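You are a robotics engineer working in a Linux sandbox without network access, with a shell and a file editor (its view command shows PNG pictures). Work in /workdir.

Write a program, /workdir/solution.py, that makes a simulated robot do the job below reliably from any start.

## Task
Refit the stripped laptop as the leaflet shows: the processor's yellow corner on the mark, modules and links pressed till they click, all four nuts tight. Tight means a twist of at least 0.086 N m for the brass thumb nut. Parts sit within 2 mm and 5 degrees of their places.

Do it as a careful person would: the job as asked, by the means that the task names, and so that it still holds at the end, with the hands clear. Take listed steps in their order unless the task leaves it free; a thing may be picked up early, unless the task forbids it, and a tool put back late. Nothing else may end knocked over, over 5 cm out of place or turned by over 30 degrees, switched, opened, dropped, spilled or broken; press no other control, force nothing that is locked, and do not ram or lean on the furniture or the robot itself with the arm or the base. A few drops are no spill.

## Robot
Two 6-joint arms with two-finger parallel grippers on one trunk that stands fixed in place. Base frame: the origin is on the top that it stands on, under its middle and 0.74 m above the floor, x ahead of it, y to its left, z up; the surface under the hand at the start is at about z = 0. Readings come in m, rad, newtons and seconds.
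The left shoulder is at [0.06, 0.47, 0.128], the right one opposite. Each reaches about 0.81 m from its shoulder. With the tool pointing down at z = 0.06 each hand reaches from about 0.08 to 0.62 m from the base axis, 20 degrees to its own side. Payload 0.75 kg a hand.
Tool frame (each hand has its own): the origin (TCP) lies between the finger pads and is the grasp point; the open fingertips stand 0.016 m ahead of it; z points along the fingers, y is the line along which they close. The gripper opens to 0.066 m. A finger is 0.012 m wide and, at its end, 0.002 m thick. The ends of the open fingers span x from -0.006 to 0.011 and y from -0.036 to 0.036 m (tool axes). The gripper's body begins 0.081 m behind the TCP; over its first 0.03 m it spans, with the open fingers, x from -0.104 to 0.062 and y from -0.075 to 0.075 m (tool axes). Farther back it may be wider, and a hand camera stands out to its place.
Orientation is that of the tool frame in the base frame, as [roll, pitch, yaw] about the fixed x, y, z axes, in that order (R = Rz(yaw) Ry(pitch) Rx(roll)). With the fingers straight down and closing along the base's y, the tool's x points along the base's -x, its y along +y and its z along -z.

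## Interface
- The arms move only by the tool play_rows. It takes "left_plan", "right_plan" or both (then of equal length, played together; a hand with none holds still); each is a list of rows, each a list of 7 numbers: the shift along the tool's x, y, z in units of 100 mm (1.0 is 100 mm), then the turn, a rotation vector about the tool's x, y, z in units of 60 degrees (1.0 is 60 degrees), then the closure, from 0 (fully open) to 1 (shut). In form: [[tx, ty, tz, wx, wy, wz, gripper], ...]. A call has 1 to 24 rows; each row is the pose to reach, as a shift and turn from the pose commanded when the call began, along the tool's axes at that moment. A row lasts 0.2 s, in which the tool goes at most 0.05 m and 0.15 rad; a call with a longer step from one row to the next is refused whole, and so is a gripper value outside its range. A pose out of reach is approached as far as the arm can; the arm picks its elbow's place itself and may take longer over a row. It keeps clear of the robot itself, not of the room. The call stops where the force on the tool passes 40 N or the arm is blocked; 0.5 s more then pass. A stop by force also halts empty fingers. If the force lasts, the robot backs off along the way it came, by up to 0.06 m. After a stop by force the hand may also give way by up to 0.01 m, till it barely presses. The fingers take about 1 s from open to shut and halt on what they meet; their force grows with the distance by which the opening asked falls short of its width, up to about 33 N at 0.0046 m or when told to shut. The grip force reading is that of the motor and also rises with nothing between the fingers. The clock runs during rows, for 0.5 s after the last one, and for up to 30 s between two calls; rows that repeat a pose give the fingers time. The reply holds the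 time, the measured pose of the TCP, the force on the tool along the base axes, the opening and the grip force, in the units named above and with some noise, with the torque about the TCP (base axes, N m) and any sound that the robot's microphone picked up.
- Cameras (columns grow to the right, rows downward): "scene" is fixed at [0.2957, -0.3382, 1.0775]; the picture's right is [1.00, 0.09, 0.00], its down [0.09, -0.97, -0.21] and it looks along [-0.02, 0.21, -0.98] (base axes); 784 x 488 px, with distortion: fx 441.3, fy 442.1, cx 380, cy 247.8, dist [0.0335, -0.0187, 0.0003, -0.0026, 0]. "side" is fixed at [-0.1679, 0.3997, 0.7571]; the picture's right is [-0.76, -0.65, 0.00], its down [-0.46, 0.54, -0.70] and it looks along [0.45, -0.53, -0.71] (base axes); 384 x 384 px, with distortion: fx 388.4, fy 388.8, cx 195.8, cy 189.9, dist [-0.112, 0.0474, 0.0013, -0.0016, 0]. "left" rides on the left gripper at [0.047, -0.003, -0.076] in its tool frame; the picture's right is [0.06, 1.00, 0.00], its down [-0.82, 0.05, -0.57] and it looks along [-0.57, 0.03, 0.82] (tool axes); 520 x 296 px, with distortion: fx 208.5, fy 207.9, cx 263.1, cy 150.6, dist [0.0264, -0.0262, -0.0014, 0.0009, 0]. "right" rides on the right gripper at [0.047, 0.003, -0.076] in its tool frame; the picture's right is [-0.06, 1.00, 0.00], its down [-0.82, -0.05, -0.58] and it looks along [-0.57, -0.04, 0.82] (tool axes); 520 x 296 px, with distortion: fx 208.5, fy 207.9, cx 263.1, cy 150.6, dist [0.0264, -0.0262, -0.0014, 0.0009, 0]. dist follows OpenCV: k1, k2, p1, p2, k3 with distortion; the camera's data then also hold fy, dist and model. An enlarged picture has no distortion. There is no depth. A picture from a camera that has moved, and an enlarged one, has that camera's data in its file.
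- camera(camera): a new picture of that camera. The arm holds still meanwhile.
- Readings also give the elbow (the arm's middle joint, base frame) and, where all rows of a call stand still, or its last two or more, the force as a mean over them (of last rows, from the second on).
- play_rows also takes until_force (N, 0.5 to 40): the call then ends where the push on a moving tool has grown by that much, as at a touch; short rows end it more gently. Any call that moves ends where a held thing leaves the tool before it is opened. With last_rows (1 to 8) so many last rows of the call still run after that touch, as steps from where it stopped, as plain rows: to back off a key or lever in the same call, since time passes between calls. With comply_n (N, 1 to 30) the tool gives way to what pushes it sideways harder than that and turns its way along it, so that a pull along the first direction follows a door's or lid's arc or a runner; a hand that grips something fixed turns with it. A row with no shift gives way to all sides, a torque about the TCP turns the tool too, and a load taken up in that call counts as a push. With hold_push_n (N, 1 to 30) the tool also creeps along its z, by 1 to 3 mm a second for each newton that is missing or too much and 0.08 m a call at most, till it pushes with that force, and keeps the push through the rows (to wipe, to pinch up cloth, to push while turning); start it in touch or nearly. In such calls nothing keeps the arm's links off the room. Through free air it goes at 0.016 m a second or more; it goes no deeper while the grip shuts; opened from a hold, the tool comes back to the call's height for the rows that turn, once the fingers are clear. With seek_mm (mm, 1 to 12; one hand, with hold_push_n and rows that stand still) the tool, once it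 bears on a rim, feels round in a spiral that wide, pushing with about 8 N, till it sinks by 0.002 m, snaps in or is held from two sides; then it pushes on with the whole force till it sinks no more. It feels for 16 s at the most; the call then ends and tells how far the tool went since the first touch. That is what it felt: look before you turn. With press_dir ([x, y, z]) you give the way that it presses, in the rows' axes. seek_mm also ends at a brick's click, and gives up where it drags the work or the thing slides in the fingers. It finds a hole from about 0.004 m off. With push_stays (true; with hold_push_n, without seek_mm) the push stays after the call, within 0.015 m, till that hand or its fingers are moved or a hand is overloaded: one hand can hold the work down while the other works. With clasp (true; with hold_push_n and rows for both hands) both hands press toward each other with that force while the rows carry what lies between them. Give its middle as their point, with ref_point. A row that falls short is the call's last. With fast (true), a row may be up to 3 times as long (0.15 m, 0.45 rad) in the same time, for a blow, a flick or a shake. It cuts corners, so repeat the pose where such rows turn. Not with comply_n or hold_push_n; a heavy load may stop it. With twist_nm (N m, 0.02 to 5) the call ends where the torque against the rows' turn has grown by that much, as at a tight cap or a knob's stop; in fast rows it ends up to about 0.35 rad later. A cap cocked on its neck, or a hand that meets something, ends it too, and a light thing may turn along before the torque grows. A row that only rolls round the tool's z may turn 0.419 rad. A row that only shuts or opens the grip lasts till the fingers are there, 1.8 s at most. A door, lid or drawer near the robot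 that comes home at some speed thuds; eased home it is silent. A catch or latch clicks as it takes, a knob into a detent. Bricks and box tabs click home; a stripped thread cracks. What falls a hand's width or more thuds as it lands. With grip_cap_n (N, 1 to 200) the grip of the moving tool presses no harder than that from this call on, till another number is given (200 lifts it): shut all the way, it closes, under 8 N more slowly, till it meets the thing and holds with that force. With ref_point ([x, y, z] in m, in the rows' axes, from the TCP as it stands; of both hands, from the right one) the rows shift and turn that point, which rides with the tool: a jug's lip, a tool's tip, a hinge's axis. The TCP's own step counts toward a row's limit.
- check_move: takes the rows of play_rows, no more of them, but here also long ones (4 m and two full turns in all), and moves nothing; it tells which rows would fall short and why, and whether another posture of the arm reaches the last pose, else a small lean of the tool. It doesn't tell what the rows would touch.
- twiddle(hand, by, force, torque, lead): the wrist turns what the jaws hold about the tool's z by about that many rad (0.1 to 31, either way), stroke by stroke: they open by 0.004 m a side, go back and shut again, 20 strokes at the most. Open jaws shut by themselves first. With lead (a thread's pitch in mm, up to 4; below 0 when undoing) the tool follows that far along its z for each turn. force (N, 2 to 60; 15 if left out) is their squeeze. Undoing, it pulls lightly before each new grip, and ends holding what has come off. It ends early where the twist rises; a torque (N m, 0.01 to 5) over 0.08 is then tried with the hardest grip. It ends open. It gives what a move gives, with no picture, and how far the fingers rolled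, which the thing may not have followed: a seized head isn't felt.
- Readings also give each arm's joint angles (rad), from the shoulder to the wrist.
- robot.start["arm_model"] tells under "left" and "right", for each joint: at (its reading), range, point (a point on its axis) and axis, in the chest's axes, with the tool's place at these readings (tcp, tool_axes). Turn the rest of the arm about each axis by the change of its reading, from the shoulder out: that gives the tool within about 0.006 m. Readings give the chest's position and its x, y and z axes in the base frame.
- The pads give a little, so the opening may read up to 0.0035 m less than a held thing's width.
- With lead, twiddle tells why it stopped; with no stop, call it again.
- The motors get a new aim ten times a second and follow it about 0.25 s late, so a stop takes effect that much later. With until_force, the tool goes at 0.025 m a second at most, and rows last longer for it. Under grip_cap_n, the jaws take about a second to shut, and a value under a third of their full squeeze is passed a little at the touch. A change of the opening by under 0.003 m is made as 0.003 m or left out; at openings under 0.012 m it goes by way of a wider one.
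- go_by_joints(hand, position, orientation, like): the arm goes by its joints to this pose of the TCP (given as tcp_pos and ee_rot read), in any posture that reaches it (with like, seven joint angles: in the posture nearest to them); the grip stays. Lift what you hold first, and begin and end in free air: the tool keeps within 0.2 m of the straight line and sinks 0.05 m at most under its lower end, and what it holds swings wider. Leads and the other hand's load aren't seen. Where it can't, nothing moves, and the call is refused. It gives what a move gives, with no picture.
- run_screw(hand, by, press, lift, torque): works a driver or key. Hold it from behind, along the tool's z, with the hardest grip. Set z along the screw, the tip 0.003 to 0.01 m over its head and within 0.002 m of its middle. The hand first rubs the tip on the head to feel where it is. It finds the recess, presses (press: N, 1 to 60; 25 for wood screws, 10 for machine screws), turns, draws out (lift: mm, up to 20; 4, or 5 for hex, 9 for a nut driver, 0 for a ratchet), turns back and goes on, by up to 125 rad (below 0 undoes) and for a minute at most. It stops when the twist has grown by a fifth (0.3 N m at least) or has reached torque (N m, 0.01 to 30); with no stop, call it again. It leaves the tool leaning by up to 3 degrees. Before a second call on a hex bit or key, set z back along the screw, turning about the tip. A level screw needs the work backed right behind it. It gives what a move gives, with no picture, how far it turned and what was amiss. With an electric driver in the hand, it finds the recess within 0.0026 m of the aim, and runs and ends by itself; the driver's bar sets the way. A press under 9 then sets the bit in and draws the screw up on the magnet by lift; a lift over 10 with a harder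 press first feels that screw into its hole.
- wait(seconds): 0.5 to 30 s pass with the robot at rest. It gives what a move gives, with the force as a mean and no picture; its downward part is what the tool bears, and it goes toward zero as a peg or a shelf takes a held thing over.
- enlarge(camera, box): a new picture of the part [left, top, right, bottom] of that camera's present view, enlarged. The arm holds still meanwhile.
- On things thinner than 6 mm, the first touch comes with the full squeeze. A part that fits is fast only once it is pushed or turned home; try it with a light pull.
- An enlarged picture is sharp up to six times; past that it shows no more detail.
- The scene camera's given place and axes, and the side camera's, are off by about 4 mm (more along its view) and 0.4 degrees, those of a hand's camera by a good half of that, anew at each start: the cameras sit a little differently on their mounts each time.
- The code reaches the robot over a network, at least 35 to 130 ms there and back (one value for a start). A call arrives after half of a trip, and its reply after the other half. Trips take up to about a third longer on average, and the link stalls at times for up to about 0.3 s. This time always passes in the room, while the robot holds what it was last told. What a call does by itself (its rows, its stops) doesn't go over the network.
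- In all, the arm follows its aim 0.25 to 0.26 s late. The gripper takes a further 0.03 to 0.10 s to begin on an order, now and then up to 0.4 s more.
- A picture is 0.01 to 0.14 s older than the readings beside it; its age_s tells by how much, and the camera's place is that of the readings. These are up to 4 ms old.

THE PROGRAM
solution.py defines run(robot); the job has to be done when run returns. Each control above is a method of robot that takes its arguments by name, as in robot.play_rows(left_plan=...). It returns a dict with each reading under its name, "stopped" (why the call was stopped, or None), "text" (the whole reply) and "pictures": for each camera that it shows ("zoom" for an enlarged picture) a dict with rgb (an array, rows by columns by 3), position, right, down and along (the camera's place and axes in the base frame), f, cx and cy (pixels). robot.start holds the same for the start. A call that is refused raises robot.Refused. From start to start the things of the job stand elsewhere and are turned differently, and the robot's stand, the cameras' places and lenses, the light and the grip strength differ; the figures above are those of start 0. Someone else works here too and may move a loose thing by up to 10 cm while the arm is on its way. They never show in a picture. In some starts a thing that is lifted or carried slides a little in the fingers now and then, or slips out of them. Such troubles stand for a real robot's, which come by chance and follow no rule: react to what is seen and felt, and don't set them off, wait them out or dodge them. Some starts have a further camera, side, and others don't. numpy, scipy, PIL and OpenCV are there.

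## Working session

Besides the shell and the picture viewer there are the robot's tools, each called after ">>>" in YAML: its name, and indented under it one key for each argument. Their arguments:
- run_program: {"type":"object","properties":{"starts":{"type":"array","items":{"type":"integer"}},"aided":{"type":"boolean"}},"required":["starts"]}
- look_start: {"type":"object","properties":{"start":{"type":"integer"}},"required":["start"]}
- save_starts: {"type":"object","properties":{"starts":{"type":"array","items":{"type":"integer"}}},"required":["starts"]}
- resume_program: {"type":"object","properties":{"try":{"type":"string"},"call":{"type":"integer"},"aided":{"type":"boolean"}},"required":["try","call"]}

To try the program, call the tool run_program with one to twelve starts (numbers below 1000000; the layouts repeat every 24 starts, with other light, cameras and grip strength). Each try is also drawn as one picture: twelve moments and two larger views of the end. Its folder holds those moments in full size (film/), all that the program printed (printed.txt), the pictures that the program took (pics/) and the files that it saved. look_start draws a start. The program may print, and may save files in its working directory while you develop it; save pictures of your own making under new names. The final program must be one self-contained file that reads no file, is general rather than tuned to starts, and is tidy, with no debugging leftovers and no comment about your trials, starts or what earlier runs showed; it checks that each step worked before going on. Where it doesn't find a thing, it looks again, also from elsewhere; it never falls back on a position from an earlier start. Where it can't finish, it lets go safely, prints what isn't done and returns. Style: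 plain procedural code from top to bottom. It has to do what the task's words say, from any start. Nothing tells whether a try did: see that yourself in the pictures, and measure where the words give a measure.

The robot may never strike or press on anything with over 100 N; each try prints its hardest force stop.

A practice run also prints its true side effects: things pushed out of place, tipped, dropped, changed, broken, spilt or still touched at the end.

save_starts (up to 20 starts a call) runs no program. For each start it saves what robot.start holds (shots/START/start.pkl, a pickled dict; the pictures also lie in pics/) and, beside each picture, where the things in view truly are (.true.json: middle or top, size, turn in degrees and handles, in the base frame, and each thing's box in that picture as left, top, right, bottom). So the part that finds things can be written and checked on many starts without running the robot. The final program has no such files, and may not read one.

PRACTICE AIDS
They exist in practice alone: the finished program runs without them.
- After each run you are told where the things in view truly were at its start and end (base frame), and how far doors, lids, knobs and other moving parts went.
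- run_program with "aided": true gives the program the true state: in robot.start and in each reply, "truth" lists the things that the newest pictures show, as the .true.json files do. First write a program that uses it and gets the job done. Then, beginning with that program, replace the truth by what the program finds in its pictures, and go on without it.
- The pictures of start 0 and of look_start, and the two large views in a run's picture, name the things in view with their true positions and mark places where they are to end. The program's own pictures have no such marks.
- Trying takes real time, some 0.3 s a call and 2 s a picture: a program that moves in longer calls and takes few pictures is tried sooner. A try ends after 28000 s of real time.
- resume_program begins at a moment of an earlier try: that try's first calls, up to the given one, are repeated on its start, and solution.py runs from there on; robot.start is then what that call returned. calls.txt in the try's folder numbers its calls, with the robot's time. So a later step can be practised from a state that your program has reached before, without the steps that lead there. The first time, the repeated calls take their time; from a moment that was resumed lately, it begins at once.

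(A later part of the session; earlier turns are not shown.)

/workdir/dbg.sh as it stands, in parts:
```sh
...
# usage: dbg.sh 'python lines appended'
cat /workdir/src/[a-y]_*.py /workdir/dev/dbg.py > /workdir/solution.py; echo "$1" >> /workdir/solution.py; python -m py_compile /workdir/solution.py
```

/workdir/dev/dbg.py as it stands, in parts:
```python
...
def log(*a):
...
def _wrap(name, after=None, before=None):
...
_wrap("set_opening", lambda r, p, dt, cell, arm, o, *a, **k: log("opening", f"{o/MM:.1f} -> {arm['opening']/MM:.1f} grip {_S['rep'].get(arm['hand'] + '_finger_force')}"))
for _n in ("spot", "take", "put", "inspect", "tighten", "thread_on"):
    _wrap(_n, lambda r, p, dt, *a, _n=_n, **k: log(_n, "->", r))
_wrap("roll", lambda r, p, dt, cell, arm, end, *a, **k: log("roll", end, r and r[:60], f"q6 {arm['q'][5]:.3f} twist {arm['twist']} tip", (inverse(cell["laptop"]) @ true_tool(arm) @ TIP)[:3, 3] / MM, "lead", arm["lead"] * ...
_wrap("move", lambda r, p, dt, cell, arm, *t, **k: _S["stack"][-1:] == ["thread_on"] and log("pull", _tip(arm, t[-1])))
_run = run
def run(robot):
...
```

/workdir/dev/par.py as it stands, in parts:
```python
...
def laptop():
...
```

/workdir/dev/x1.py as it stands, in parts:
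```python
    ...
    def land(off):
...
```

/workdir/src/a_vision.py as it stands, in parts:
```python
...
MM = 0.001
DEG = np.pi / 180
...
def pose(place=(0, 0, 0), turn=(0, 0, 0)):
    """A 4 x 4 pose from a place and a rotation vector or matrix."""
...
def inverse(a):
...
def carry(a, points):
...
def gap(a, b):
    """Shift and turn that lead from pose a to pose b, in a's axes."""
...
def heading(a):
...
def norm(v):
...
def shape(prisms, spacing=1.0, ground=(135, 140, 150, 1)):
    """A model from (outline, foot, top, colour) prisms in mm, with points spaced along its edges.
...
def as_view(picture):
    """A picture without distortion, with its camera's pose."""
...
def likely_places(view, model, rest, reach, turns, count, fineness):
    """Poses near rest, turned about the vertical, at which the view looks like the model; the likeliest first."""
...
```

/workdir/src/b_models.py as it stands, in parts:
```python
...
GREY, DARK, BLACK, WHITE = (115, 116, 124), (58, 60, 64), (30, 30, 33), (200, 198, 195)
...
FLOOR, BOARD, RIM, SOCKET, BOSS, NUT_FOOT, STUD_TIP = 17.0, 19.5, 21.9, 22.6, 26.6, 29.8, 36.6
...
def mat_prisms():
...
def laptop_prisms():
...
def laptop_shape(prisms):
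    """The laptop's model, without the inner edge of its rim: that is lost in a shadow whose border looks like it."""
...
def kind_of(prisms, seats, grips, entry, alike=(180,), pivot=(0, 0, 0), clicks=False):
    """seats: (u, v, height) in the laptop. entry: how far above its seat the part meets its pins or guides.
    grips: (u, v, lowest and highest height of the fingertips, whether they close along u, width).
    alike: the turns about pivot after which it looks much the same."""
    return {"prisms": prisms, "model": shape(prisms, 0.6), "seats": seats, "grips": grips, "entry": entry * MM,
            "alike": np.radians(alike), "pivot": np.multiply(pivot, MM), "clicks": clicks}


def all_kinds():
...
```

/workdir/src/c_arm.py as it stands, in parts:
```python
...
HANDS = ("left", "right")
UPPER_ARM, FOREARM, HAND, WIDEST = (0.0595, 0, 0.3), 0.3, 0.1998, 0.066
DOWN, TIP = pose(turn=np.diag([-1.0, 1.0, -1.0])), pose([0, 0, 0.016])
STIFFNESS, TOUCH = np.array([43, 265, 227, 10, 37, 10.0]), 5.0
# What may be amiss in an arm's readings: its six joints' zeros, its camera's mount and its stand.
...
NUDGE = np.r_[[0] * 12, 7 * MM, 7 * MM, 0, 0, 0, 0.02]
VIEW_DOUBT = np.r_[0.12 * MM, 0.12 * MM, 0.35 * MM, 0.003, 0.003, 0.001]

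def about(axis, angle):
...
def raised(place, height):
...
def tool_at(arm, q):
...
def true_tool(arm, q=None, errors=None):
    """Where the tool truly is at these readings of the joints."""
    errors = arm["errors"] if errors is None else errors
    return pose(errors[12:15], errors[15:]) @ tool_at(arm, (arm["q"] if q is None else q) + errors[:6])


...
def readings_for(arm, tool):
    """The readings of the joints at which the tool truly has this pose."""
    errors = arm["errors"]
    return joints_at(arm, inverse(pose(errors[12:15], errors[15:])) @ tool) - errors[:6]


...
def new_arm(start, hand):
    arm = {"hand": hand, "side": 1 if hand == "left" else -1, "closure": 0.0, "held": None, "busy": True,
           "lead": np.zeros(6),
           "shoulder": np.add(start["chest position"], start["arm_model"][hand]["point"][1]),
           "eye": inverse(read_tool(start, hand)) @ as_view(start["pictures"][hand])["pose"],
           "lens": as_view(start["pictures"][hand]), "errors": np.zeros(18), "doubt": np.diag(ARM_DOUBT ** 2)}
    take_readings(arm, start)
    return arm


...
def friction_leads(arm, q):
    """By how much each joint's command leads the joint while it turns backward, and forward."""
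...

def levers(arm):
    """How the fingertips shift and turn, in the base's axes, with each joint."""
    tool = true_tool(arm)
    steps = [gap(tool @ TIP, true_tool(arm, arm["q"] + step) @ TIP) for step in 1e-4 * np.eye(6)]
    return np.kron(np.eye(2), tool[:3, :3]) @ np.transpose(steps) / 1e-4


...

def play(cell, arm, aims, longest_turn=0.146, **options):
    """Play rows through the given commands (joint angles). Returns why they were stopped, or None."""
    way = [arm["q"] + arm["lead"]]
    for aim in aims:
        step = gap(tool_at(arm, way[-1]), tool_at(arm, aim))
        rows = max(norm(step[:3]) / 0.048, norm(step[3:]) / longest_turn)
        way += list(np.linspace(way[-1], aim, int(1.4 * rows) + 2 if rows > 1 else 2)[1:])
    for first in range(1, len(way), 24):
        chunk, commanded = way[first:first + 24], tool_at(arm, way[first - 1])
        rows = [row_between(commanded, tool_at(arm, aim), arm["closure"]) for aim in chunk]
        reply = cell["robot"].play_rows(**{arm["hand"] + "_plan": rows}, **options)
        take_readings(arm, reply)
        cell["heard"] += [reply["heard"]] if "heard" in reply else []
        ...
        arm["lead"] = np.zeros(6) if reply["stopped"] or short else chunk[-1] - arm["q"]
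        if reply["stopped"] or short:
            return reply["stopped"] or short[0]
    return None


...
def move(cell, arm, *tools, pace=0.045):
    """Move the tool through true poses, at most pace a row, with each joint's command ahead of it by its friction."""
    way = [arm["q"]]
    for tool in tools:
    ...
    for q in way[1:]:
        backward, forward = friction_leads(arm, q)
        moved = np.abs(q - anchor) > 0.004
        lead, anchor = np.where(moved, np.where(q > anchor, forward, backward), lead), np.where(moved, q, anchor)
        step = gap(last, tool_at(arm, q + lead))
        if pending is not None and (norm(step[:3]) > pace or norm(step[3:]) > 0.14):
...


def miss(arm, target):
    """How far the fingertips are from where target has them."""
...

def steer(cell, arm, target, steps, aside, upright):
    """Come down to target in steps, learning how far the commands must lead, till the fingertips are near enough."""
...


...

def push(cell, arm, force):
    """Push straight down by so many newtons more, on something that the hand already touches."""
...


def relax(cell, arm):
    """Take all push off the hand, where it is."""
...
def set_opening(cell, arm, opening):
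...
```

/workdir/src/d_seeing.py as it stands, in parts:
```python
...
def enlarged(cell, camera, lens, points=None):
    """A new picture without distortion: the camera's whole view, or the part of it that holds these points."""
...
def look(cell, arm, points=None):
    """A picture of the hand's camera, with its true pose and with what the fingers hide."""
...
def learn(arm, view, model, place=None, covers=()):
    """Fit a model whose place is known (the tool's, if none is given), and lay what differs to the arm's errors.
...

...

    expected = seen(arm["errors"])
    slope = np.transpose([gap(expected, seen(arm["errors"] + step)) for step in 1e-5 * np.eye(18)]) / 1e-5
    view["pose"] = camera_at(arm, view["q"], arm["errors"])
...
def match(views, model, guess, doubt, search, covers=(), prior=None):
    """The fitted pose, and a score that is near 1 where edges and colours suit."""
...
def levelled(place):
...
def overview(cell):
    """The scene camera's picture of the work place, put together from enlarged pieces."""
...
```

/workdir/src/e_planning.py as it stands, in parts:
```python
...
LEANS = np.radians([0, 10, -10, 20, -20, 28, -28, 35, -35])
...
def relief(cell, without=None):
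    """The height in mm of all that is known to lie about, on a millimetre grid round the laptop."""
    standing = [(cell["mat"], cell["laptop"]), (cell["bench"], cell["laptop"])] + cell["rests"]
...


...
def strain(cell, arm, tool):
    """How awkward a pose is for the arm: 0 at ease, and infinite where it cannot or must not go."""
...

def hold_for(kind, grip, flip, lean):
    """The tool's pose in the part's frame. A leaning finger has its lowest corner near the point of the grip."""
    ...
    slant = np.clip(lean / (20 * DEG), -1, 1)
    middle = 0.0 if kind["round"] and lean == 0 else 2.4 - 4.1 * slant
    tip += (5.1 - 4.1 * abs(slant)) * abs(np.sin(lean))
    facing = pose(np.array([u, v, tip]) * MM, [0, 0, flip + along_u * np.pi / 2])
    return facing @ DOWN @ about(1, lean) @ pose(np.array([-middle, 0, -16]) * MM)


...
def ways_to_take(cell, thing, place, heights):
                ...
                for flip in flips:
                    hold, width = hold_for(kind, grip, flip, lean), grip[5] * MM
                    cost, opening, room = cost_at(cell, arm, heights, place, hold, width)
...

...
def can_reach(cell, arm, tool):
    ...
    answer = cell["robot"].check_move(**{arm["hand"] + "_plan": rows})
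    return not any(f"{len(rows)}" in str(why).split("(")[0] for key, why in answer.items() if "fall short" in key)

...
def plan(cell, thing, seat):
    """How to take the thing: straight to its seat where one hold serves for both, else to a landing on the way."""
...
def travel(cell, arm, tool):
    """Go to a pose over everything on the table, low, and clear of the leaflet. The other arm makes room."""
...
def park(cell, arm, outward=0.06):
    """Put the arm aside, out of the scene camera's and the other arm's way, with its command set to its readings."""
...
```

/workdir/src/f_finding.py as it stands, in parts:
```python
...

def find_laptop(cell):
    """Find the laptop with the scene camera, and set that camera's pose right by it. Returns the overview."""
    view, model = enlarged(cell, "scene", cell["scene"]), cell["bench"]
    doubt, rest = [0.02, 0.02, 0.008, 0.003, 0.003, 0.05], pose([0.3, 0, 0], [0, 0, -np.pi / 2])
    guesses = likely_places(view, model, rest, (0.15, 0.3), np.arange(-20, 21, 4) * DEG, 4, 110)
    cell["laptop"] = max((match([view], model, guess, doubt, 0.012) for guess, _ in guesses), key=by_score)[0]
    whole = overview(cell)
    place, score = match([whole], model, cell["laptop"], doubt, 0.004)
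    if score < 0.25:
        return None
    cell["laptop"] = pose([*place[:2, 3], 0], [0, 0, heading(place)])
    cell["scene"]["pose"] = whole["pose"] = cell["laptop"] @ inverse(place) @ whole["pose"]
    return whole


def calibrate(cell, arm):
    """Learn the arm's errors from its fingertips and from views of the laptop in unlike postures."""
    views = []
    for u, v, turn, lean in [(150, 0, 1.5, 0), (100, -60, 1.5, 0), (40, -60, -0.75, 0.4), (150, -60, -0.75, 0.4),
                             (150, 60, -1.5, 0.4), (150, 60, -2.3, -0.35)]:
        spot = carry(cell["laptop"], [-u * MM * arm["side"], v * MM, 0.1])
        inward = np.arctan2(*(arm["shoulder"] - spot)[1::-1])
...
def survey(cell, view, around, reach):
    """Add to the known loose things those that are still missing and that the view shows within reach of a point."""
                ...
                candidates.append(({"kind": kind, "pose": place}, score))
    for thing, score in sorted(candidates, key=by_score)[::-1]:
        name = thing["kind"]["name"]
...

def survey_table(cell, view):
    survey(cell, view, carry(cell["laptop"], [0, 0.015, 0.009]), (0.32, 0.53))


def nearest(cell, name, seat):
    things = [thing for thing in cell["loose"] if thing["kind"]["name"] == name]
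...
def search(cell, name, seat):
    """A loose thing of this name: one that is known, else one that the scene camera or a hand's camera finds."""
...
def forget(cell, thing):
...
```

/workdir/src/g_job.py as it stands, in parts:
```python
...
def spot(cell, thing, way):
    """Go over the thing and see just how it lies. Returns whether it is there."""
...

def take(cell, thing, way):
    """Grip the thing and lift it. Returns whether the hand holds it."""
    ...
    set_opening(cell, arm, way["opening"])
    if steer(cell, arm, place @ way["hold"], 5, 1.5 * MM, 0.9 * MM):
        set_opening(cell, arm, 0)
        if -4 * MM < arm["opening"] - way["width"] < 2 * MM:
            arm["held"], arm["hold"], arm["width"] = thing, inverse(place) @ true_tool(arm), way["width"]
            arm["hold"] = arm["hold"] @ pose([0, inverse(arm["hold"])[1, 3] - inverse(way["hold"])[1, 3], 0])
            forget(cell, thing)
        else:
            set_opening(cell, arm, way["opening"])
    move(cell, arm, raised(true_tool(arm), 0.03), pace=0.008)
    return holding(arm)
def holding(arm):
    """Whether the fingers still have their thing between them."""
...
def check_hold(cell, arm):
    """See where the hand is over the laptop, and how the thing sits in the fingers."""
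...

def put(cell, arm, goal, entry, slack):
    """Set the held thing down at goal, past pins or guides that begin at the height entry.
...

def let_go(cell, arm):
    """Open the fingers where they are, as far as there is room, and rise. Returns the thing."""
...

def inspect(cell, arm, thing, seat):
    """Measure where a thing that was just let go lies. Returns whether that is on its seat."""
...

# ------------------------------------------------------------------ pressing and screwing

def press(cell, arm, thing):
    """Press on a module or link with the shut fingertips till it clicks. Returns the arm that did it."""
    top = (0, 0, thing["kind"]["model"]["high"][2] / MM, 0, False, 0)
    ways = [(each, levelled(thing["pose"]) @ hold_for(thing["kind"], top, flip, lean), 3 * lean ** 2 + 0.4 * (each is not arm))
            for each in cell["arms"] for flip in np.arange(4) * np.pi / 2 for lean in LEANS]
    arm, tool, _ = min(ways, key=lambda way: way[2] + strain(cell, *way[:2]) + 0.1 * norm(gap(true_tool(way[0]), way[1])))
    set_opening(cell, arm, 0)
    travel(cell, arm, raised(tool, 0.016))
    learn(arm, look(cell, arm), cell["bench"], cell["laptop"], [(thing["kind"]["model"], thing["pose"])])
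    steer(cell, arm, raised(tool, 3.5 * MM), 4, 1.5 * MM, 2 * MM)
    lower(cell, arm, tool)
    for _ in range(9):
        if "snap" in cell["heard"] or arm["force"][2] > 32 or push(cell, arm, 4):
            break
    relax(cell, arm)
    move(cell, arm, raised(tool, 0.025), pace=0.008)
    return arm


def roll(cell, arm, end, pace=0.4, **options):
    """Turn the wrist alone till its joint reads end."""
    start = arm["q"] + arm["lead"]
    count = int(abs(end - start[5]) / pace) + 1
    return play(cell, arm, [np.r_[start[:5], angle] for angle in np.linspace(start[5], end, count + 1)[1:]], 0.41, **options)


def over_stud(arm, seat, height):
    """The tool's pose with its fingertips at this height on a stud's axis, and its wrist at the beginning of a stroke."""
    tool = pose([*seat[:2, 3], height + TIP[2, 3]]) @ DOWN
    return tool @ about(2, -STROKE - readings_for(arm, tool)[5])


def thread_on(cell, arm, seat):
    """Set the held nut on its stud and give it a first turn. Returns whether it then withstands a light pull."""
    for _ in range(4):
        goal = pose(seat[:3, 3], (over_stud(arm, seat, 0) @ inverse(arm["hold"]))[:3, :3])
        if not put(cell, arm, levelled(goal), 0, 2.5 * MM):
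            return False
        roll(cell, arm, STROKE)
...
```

```bash
cd /workdir && cp -r src /tmp/src_023 && python - <<'E'
import re
def sub(path, old, new, count=1):
    s=open(path).read(); assert old in s, (path, old[:60]); open(path,"w").write(s.replace(old,new) if count==0 else s.replace(old,new,count))
def between(path, first, last, new):
    s=open(path).read(); a=s.index(first); b=s.index(last,a) if last else len(s); open(path,"w").write(s[:a]+new+s[b:])
c="src/c_arm.py"
between(c,"STIFFNESS, TOUCH","VIEW_DOUBT",'''STIFFNESS = np.array([43, 265, 227, 10, 37, 10.0])
# What may be amiss in an arm's readings: its six joints' zeros, its camera's mount, its stand and its fingers' seat.
ARM_DOUBT = np.r_[0.012, 0.02, 0.02, [0.05] * 3, [3 * MM] * 3, [0.005] * 3, [6 * MM] * 2, 2 * MM, 0.002, 0.002, 0.008,
                  1.2 * MM, 0.6 * MM, 0.5 * MM]
ARM_DRIFT = np.r_[[0.0003] * 3, [0.0006] * 3, [0] * 6, 0.25 * MM, 0.25 * MM, 0.1 * MM, 0, 0, 0.0005, 0, 0, 0]
NUDGE = np.r_[[0] * 12, 7 * MM, 7 * MM, 0, 0, 0, 0.02, 0, 0, 0]
''')
sub(c,'''    return pose(errors[12:15], errors[15:]) @ tool_at(arm, (arm["q"] if q is None else q) + errors[:6])''',
'''    return pose(errors[12:15], errors[15:18]) @ tool_at(arm, (arm["q"] if q is None else q) + errors[:6]) @ pose(errors[18:])''')
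sub(c,'''inverse(pose(errors[12:15], errors[15:])) @ tool) - errors[:6]''','''inverse(pose(errors[12:15], errors[15:18])) @ tool @ pose(-errors[18:])) - errors[:6]''')
sub(c,'''"errors": np.zeros(18), "doubt": np.diag(ARM_DOUBT ** 2)}''','''"errors": np.r_[[0] * 18, 1.4 * MM, 0, 0], "doubt": np.diag(ARM_DOUBT ** 2)}''')
sub(c,'''def levers(arm):''','''def leads_toward(arm, start, goal, lead):
    """The leads for going from start to goal: by their friction for the joints that turn, else as they are."""
    backward, forward = friction_leads(arm, goal)
    return np.where(np.abs(goal - start) > 0.004, np.where(goal > start, forward, backward), lead)


def levers(arm):''')
sub(c,"def play(cell, arm, aims, longest_turn=0.146, **options):","def play(cell, arm, aims, **options):")
sub(c,"norm(step[3:]) / longest_turn)","norm(step[3:]) / 0.146)")
sub(c,'''        if reply["stopped"] or short:
''','''        if "left the tool" in str(reply["stopped"]):
            arm["held"] = None
        if reply["stopped"] or short:
''')
sub(c,'''        backward, forward = friction_leads(arm, q)
        moved = np.abs(q - anchor) > 0.004
        lead, anchor = np.where(moved, np.where(q > anchor, forward, backward), lead), np.where(moved, q, anchor)
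''','''        lead, anchor = leads_toward(arm, anchor, q, lead), np.where(np.abs(q - anchor) > 0.004, q, anchor)
''')
between(c,"def steer(","def push(",'''def steer(cell, arm, target, aside):
    """Come straight down to target in even steps, learning from each how far the commands must lead.

    Comes again from above till the fingertips end within aside of their line. Returns whether they do."""
    for slack in aside * np.array([1, 1, 1.3, 2]):
        off = miss(arm, target)
        if norm(off[:2]) > 2.5 * MM or off[2] < 7 * MM:
            move(cell, arm, raised(target, max(off[2], 11 * MM)), pace=0.01)
        top, forces = max(miss(arm, target)[2], 0), []
        arm["bias"], arm["unloaded"] = leads_toward(arm, arm["q"], readings_for(arm, target), arm["lead"]), 2.0
        for step, height in enumerate(np.linspace(top, 0, int(top / 0.003) + 2)[1:]):
            if play(cell, arm, [readings_for(arm, raised(target, height)) + arm["bias"]]) or arm["force"][2] > 9:
                return False
            arm["bias"] = arm["bias"] + max(0.45, 1 / (step + 1.5)) * (arm["lead"] - arm["bias"])
            forces.append(arm["force"][2])
        arm["unloaded"] = max(np.median(forces), 1.5)
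        if norm(miss(arm, target)[:2]) < slack:
            return True
    return False


def lower(cell, arm, target, beyond):
    """Go on down from where steer has led, till something bears the hand or it is by beyond under target."""
    height = (true_tool(arm, arm["q"] + arm["lead"] - arm["bias"]) @ TIP - target @ TIP)[2, 3]
    for _ in range(14):
        way_left = miss(arm, target)[2] + beyond
        height -= min(way_left, 2.5 * MM)
        if (way_left < 0.8 * MM or arm["force"][2] > arm["unloaded"] + 3.5
                or play(cell, arm, [readings_for(arm, raised(target, height)) + arm["bias"]])):
            break


''')
d="src/d_seeing.py"
sub(d,"1e-5 * np.eye(18)","1e-5 * np.eye(len(ARM_DOUBT))")
e="src/e_planning.py"
sub(e,'''    middle = 0.0 if kind["round"] and lean == 0 else 2.4 - 4.1 * slant
''','')
sub(e,"pose(np.array([-middle, 0, -16]) * MM)","pose(np.array([4.1 * slant - 2.4, 0, -16]) * MM)")
sub(e,"def hold_for(kind, grip, flip, lean):","def hold_for(grip, flip, lean):")
sub(e,"hold_for(kind, grip, flip, lean), grip[5]","hold_for(grip, flip, lean), grip[5]")
sub(e,'''    return not any(f"{len(rows)}" in str(why).split("(")[0] for key, why in answer.items() if "fall short" in key)''',
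'''    short = "".join(str(why) for key, why in answer.items() if "fall short" in key)
    return not ("robot's body" in short and str(len(rows)) in short.split("(")[0])''')
sub(e,'''on a millimetre grid round the laptop."""''','''on a millimetre grid round the laptop."""''')
b="src/b_models.py"
sub(b,'''    return {"prisms": prisms, "model": shape(prisms, 0.6), "seats": seats, "grips": grips, "entry": entry * MM,
''','''    return {"prisms": prisms, "model": shape(prisms, 0.6), "sole": shape([(prisms[0][0], 0, 0, GREY)], 50),
            "seats": seats, "grips": grips, "entry": entry * MM,
''')
f="src/f_finding.py"
between(f,"def find_laptop","def calibrate",'''def find_laptop(cell):
    """Find the laptop with the scene camera. Returns the overview, or None."""
    view, rest = enlarged(cell, "scene", cell["scene"]), pose([0.3, 0, 0], [0, 0, -np.pi / 2])
    guesses = likely_places(view, cell["bench"], rest, (0.15, 0.3), np.arange(-20, 21, 4) * DEG, 4, 110)
    found = [match([view], cell["bench"], guess, SCENE_DOUBT, 0.012) for guess, _ in guesses]
    cell["laptop"] = max(found, key=by_score, default=[rest])[0]
    whole = overview(cell)
    place, score = match([whole], cell["bench"], cell["laptop"], SCENE_DOUBT, 0.004)
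    cell["laptop"] = pose([*place[:2, 3], 0], [0, 0, heading(place)])
    return whole if score > 0.25 else None


def survey_table(cell, view):
    """Set the scene camera's pose right by the laptop, and look for the missing parts in its overview."""
    place, score = max((match([view], cell["bench"], cell["laptop"], SCENE_DOUBT, reach) for reach in (0.004, 0.012)), key=by_score)
    if score > 0.25:
        cell["scene"]["pose"] = view["pose"] = cell["laptop"] @ inverse(place) @ view["pose"]
    survey(cell, view, carry(cell["laptop"], [0, 0.015, 0.009]), (0.32, 0.53))


''')
sub(f,'''def survey_table(cell, view):
    survey(cell, view, carry(cell["laptop"], [0, 0.015, 0.009]), (0.32, 0.53))


''','')
sub(f,'''def find_laptop''','''SCENE_DOUBT = [0.02, 0.02, 0.008, 0.003, 0.003, 0.05]


def find_laptop''')
sub(f,'''    for thing, score in sorted(candidates, key=by_score)[::-1]:''','''    for thing, score in sorted(candidates, key=lambda each: (each[0]["kind"]["name"] == "nut", -each[1])):''')
g="src/g_job.py"
sub(g,'''    if steer(cell, arm, place @ way["hold"], 5, 1.5 * MM, 0.9 * MM):
        set_opening(cell, arm, 0)
        if -4 * MM < arm["opening"] - way["width"] < 2 * MM:
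            arm["held"], arm["hold"], arm["width"] = thing, inverse(place) @ true_tool(arm), way["width"]
            arm["hold"] = arm["hold"] @ pose([0, inverse(arm["hold"])[1, 3] - inverse(way["hold"])[1, 3], 0])
            forget(cell, thing)
        else:
            set_opening(cell, arm, way["opening"])
    move''','''    if grip(cell, arm, place @ way["hold"], way["width"]):
        arm.update(held=thing, hold=inverse(place) @ true_tool(arm), width=way["width"], origin=place)
        arm["hold"] = arm["hold"] @ pose([0, inverse(arm["hold"])[1, 3] - inverse(way["hold"])[1, 3], 0])
        cell["rests"].append((thing["kind"]["sole"], place))
        forget(cell, thing)
    move''')
sub(g,'''def take(cell, thing, way):''','''def grip(cell, arm, tool, width):
    """Come down to tool and shut the fingers. Returns whether they have met a thing of this width; else they open again."""
    opening = WIDEST * (1 - arm["closure"])
    if steer(cell, arm, raised(tool, 2.5 * MM), 1.5 * MM):
        lower(cell, arm, tool, 0)
    if norm(miss(arm, tool)[:2]) > 3 * MM or miss(arm, tool)[2] > 1.5 * MM:
        return False
    set_opening(cell, arm, 0)
    if -4 * MM < arm["opening"] - width < 2 * MM:
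        return True
    set_opening(cell, arm, opening)
    return False


def take(cell, thing, way):''')
between(g,"def put(","def let_go",'''def land(cell, arm, tool, entry):
    """Come down from over tool till something bears the hand, past pins or guides that begin at the height entry."""
    steer(cell, arm, raised(tool, entry + 3 * MM), 1.1 * MM)
    lower(cell, arm, tool, 0.012)


def put(cell, arm, goal, entry=0.0, slack=0.006, tries=5):
    """Set the held thing down at goal. Returns whether it came down to within slack; the hand still grips it."""
    for _ in range(tries):
        travel(cell, arm, raised(goal @ arm["hold"], entry + 0.016))
        if not holding(arm):
            return False
        check_hold(cell, arm)
        land(cell, arm, goal @ arm["hold"], entry)
        if not holding(arm) or miss(arm, goal @ arm["hold"])[2] < slack:
            return holding(arm)
    return False


''')
sub(g,'''def inspect(''','''def put_back(cell, arm):
    """Leave what the hand still holds where it was taken from."""
    if holding(arm):
        travel(cell, arm, raised(arm["origin"] @ arm["hold"], 0.016))
        land(cell, arm, arm["origin"] @ arm["hold"], 0)
    if holding(arm):
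        cell["loose"].append(let_go(cell, arm))


def inspect(''')
between(g,"# ------------------------------------------------------------------ pressing and screwing",None,'''# ------------------------------------------------------------------ pressing and screwing

STROKE, PITCH, NUT_GRIP = 2.75, 0.7 * MM, 35.3 * MM


def press(cell, arm, thing):
    """Press on a module or link with the shut fingertips till it clicks. Returns the arm that did it."""
    top = (0, 0, thing["kind"]["model"]["high"][2] / MM, 0, False, 0)
    ways = [(each, levelled(thing["pose"]) @ hold_for(top, flip, lean), 3 * lean ** 2 + 0.4 * (each is not arm))
            for each in cell["arms"] for flip in np.arange(4) * np.pi / 2 for lean in LEANS]
    arm, tool, _ = min(ways, key=lambda way: way[2] + strain(cell, *way[:2]) + 0.1 * norm(gap(true_tool(way[0]), way[1])))
    set_opening(cell, arm, 0)
    travel(cell, arm, raised(tool, 0.016))
    learn(arm, look(cell, arm), cell["bench"], cell["laptop"], [(thing["kind"]["model"], thing["pose"])])
    land(cell, arm, tool, 0)
    for _ in range(9):
        if "snap" in cell["heard"] or arm["force"][2] > 32 or push(cell, arm, 4):
            break
    relax(cell, arm)
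    move(cell, arm, raised(tool, 0.025), pace=0.008)
    return arm


def seat_part(cell, arm, seat):
    """Lay the held part on its seat, and press it home if it is one that clicks. Returns whether that is done."""
    thing, kind = arm["held"], arm["held"]["kind"]
    cell["heard"] = []
    put(cell, arm, seat, kind["entry"], (3.2 if kind["clicks"] else 2.2) * MM)
    if not holding(arm):
        return False
    done = inspect(cell, arm, let_go(cell, arm), seat)
    if kind["clicks"]:
        for _ in range(3):
            if done and "snap" not in cell["heard"]:
                arm = press(cell, arm, thing)
                done = inspect(cell, arm, thing, seat)
        done = "snap" in cell["heard"]
    if done:
        add_to_bench(cell, thing, seat)
    else:
        cell["loose"].append(thing)
    return done


def screwed(seat, turn):
    """The motion of a nut that is turned down by this angle on the stud at seat."""
    return pose(seat[:3, 3] - [0, 0, PITCH * turn / (2 * np.pi)], [0, 0, -turn]) @ pose(-seat[:3, 3])


def wound_back(arm, seat, tool):
    """The tool's pose, turned about the stud so that the wrist is at the beginning of a stroke."""
    return pose(seat[:3, 3], [0, 0, STROKE + readings_for(arm, tool)[5]]) @ pose(-seat[:3, 3]) @ tool


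def stroke(cell, arm, seat, **options):
    """Turn the held nut down its stud till the wrist is near its end. Returns why that was stopped, or None."""
    start, whole = true_tool(arm), max(STROKE - arm["q"][5], 0)
    turns = np.linspace(0, whole, int(whole / 0.135) + 2)[1:]
    return play(cell, arm, [readings_for(arm, screwed(seat, turn) @ start) + arm["lead"] for turn in turns], **options)


def withstands_pull(cell, arm):
    """Whether a light pull leaves the hand where it is; else it has risen by some millimetres."""
    start = true_tool(arm)
    for _ in range(16):
        if miss(arm, start)[2] > 4 * MM or push(cell, arm, -2.5):
            break
        if arm["force"][2] < -6.5:
            return not relax(cell, arm)
    return False


def withstands_twist(cell, arm):
    """Whether the wrist's command can be wound ahead of the wrist till it twists harder than is asked for."""
    for _ in range(6):
        play(cell, arm, [arm["q"] + arm["lead"] + [0, 0, 0, 0, 0, 0.012]] * 3)
        if arm["lead"][5] > 0.024:
            return True
    return False


def thread_on(cell, arm, seat):
    """Set the held nut on its stud and give it a first turn. Returns whether the thread has taken."""
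    for attempt in range(9):
        aside = about(2, 2.4 * attempt)[:3, 0] * 0.9 * MM * (attempt > 2)
        goal = pose(aside) @ wound_back(arm, seat, seat @ arm["hold"]) @ inverse(arm["hold"])
        if put(cell, arm, goal, tries=1):
            stroke(cell, arm, seat)
        if not holding(arm) or withstands_pull(cell, arm):
            return holding(arm)
    return False


def grip_anew(cell, arm, seat):
    """Let go of the nut, wind the wrist back over it and take it by its upper part. Returns whether it is held."""
    tool = pose([*seat[:2, 3], NUT_GRIP]) @ hold_for((0, 0, 0, 0, False, 0), 0, 0)
    tool = wound_back(arm, seat, tool)
    relax(cell, arm)
    set_opening(cell, arm, arm["width"] + 8 * MM)
    for attempt in range(3):
        move(cell, arm, raised(true_tool(arm), 0.015), raised(tool, 0.016))
        if attempt:
            learn(arm, look(cell, arm), cell["bench"], cell["laptop"])
        if grip(cell, arm, tool, arm["width"]):
            return True
    return False


def tighten(cell, arm, seat):
    """Turn the nut down, stroke by stroke. Returns whether it then withstands the twist."""
    for _ in range(14):
        if not grip_anew(cell, arm, seat):
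            return False
        while arm["q"][5] < STROKE - 0.4 and stroke(cell, arm, seat, twist_nm=0.08):
            relax(cell, arm)
            if withstands_twist(cell, arm):
                return True
    return False


def screw_on(cell, arm, seat):
    """Screw the held nut down on its stud. Returns whether it is tight, and None where it has not gone on at all."""
    thing = arm["held"]
    if not thread_on(cell, arm, seat):
        return put_back(cell, arm)
    tight = tighten(cell, arm, seat)
    seat = pose([*seat[:2, 3], NUT_FOOT * MM], seat[:3, :3])
    arm.update(held=thing, hold=inverse(seat) @ true_tool(arm))
    inspect(cell, arm, let_go(cell, arm), seat)
    add_to_bench(cell, thing, seat)
    return tight


# ------------------------------------------------------------------ the job

ORDER = [("blue speaker", 0), ("red speaker", 0), ("fan", 0), ("fan", 1), ("port board", 0), ("processor", 0),
         ("heat sink", 0), ("nut", 0), ("nut", 1), ("radio card", 0), ("drive", 0), ("drive", 1), ("memory module", 0),
         ("memory module", 1), ("battery", 0), ("nut", 2), ("nut", 3), ("red link", 0), ("yellow link", 0)]


def fetch(cell, name, seat):
    """Find a part of this name and take it. Returns the way in which it is held, or None."""
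    thing = search(cell, name, seat)
    way = thing and plan(cell, thing, seat)
    if way and not spot(cell, thing, way):
        forget(cell, thing)
        cell["mirages"].append(thing)
        return None
    way = way and plan(cell, thing, seat)
    return way if way and take(cell, thing, way) else None


def add_to_bench(cell, thing, seat):
    u, v, height = gap(cell["laptop"], seat)[:3] / MM
    cell["prisms"] += [(outline + [u, v], foot + height, top + height, colour) for outline, foot, top, colour in thing["kind"]["prisms"]]
    cell["bench"] = laptop_shape(cell["prisms"])
    cell["fitted"].append(thing)


def fit_part(cell, name, number):
    """Bring a part of this name to its seat, by way of a new hold where one won't do. Returns whether that worked."""
    seat = cell["laptop"] @ pose(np.array(cell["kinds"][name]["seats"][number]) * MM)
    for _ in range(10):
        way = fetch(cell, name, seat)
        if way and not way["final"]:
            put(cell, way["arm"], way["goal"])
            if holding(way["arm"]):
                cell["loose"].append({"kind": cell["kinds"][name], "pose": levelled(let_go(cell, way["arm"])["pose"])})
        elif way and name == "nut":
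            tight = screw_on(cell, way["arm"], seat)
            if tight is not None:
                return tight
        elif way and seat_part(cell, way["arm"], seat):
            return True
    return False


def get_ready(cell):
    """Find the laptop and the parts, and learn the arms' errors. Returns whether that worked."""
    for outward in (0.06, -0.17):
        for arm in cell["arms"]:
            park(cell, arm, outward)
        view = find_laptop(cell)
        if view:
            survey_table(cell, view)
            return all(calibrate(cell, arm) or calibrate(cell, arm) for arm in cell["arms"])
    return False


def run(robot):
    cell = {"robot": robot, "arms": [new_arm(robot.start, hand) for hand in HANDS], "kinds": all_kinds(),
            "scene": as_view(robot.start["pictures"]["scene"]), "mat": shape(mat_prisms(), 50), "prisms": laptop_prisms(),
            "bench": laptop_shape(laptop_prisms()), "loose": [], "fitted": [], "mirages": [], "rests": [], "heard": []}
    to_do = list(ORDER)
    try:
        if get_ready(cell):
            while to_do and fit_part(cell, *to_do[0]):
                to_do.pop(0)
    except robot.Refused as refusal:
        print("The robot refused a call:", refusal)
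    for arm in sorted(cell["arms"], key=lambda arm: not arm["busy"]):
        with suppress(robot.Refused):
            put_back(cell, arm)
            park(cell, arm)
    print("Not done: " + ", ".join(name for name, _ in to_do) if to_do else "All parts are fitted.")
''')
p="dev/dbg.py"
sub(p,'''for _n in ("spot", "take", "put", "inspect", "tighten", "thread_on"):''','''for _n in ("spot", "take", "put", "inspect", "tighten", "thread_on", "withstands_pull", "withstands_twist", "grip_anew", "put_back"):''')
between(p,'_wrap("roll"','_run = run','''def _st(cell, arm): return f"q6 {arm['q'][5]:.3f} twist {arm['twist']} tip {(inverse(cell['laptop']) @ true_tool(arm) @ TIP @ pose([2.4*MM,0,0]))[:3, 3] / MM} lead {arm['lead'] * 1000} F {arm['force']} {arm['opening']/MM:.1f}"
_wrap("stroke", lambda r, p, dt, cell, arm, seat, *a, **k: log("stroke", r and r[:90], _st(cell, arm), cell["heard"]))
_wrap("play", lambda r, p, dt, cell, arm, *t, **k: "withstands_twist" in _S["stack"] and log("twist", _st(cell, arm)))
''')
E
./dbg.sh '' && python - <<'E'
exec(open("/workdir/dev/lib.py").read())
K=all_kinds(); print("ok")
E
grep -n "hold_for\|def grip\|grip\b" src/*.py | head -30
```

```text
ok
src/e_planning.py:54:def hold_for(grip, flip, lean):
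src/e_planning.py:55:    """The tool's pose in the part's frame. A leaning finger has its lowest corner near the point of the grip."""
src/e_planning.py:56:    u, v, tip, _, along_u, _ = grip
src/e_planning.py:87:        for rank, grip in enumerate(kind["grips"]):
src/e_planning.py:90:                    hold, width = hold_for(grip, flip, lean), grip[5] * MM
src/e_planning.py:93:                        lift = np.clip(1.2 * MM - room, 0, (grip[3] - grip[2]) * MM)
src/g_job.py:23:def grip(cell, arm, tool, width):
src/g_job.py:47:    if grip(cell, arm, place @ way["hold"], way["width"]):
src/g_job.py:139:    ways = [(each, levelled(thing["pose"]) @ hold_for(top, flip, lean), 3 * lean ** 2 + 0.4 * (each is not arm))
src/g_job.py:224:def grip_anew(cell, arm, seat):
src/g_job.py:226:    tool = pose([*seat[:2, 3], NUT_GRIP]) @ hold_for((0, 0, 0, 0, False, 0), 0, 0)
src/g_job.py:234:        if grip(cell, arm, tool, arm["width"]):
```

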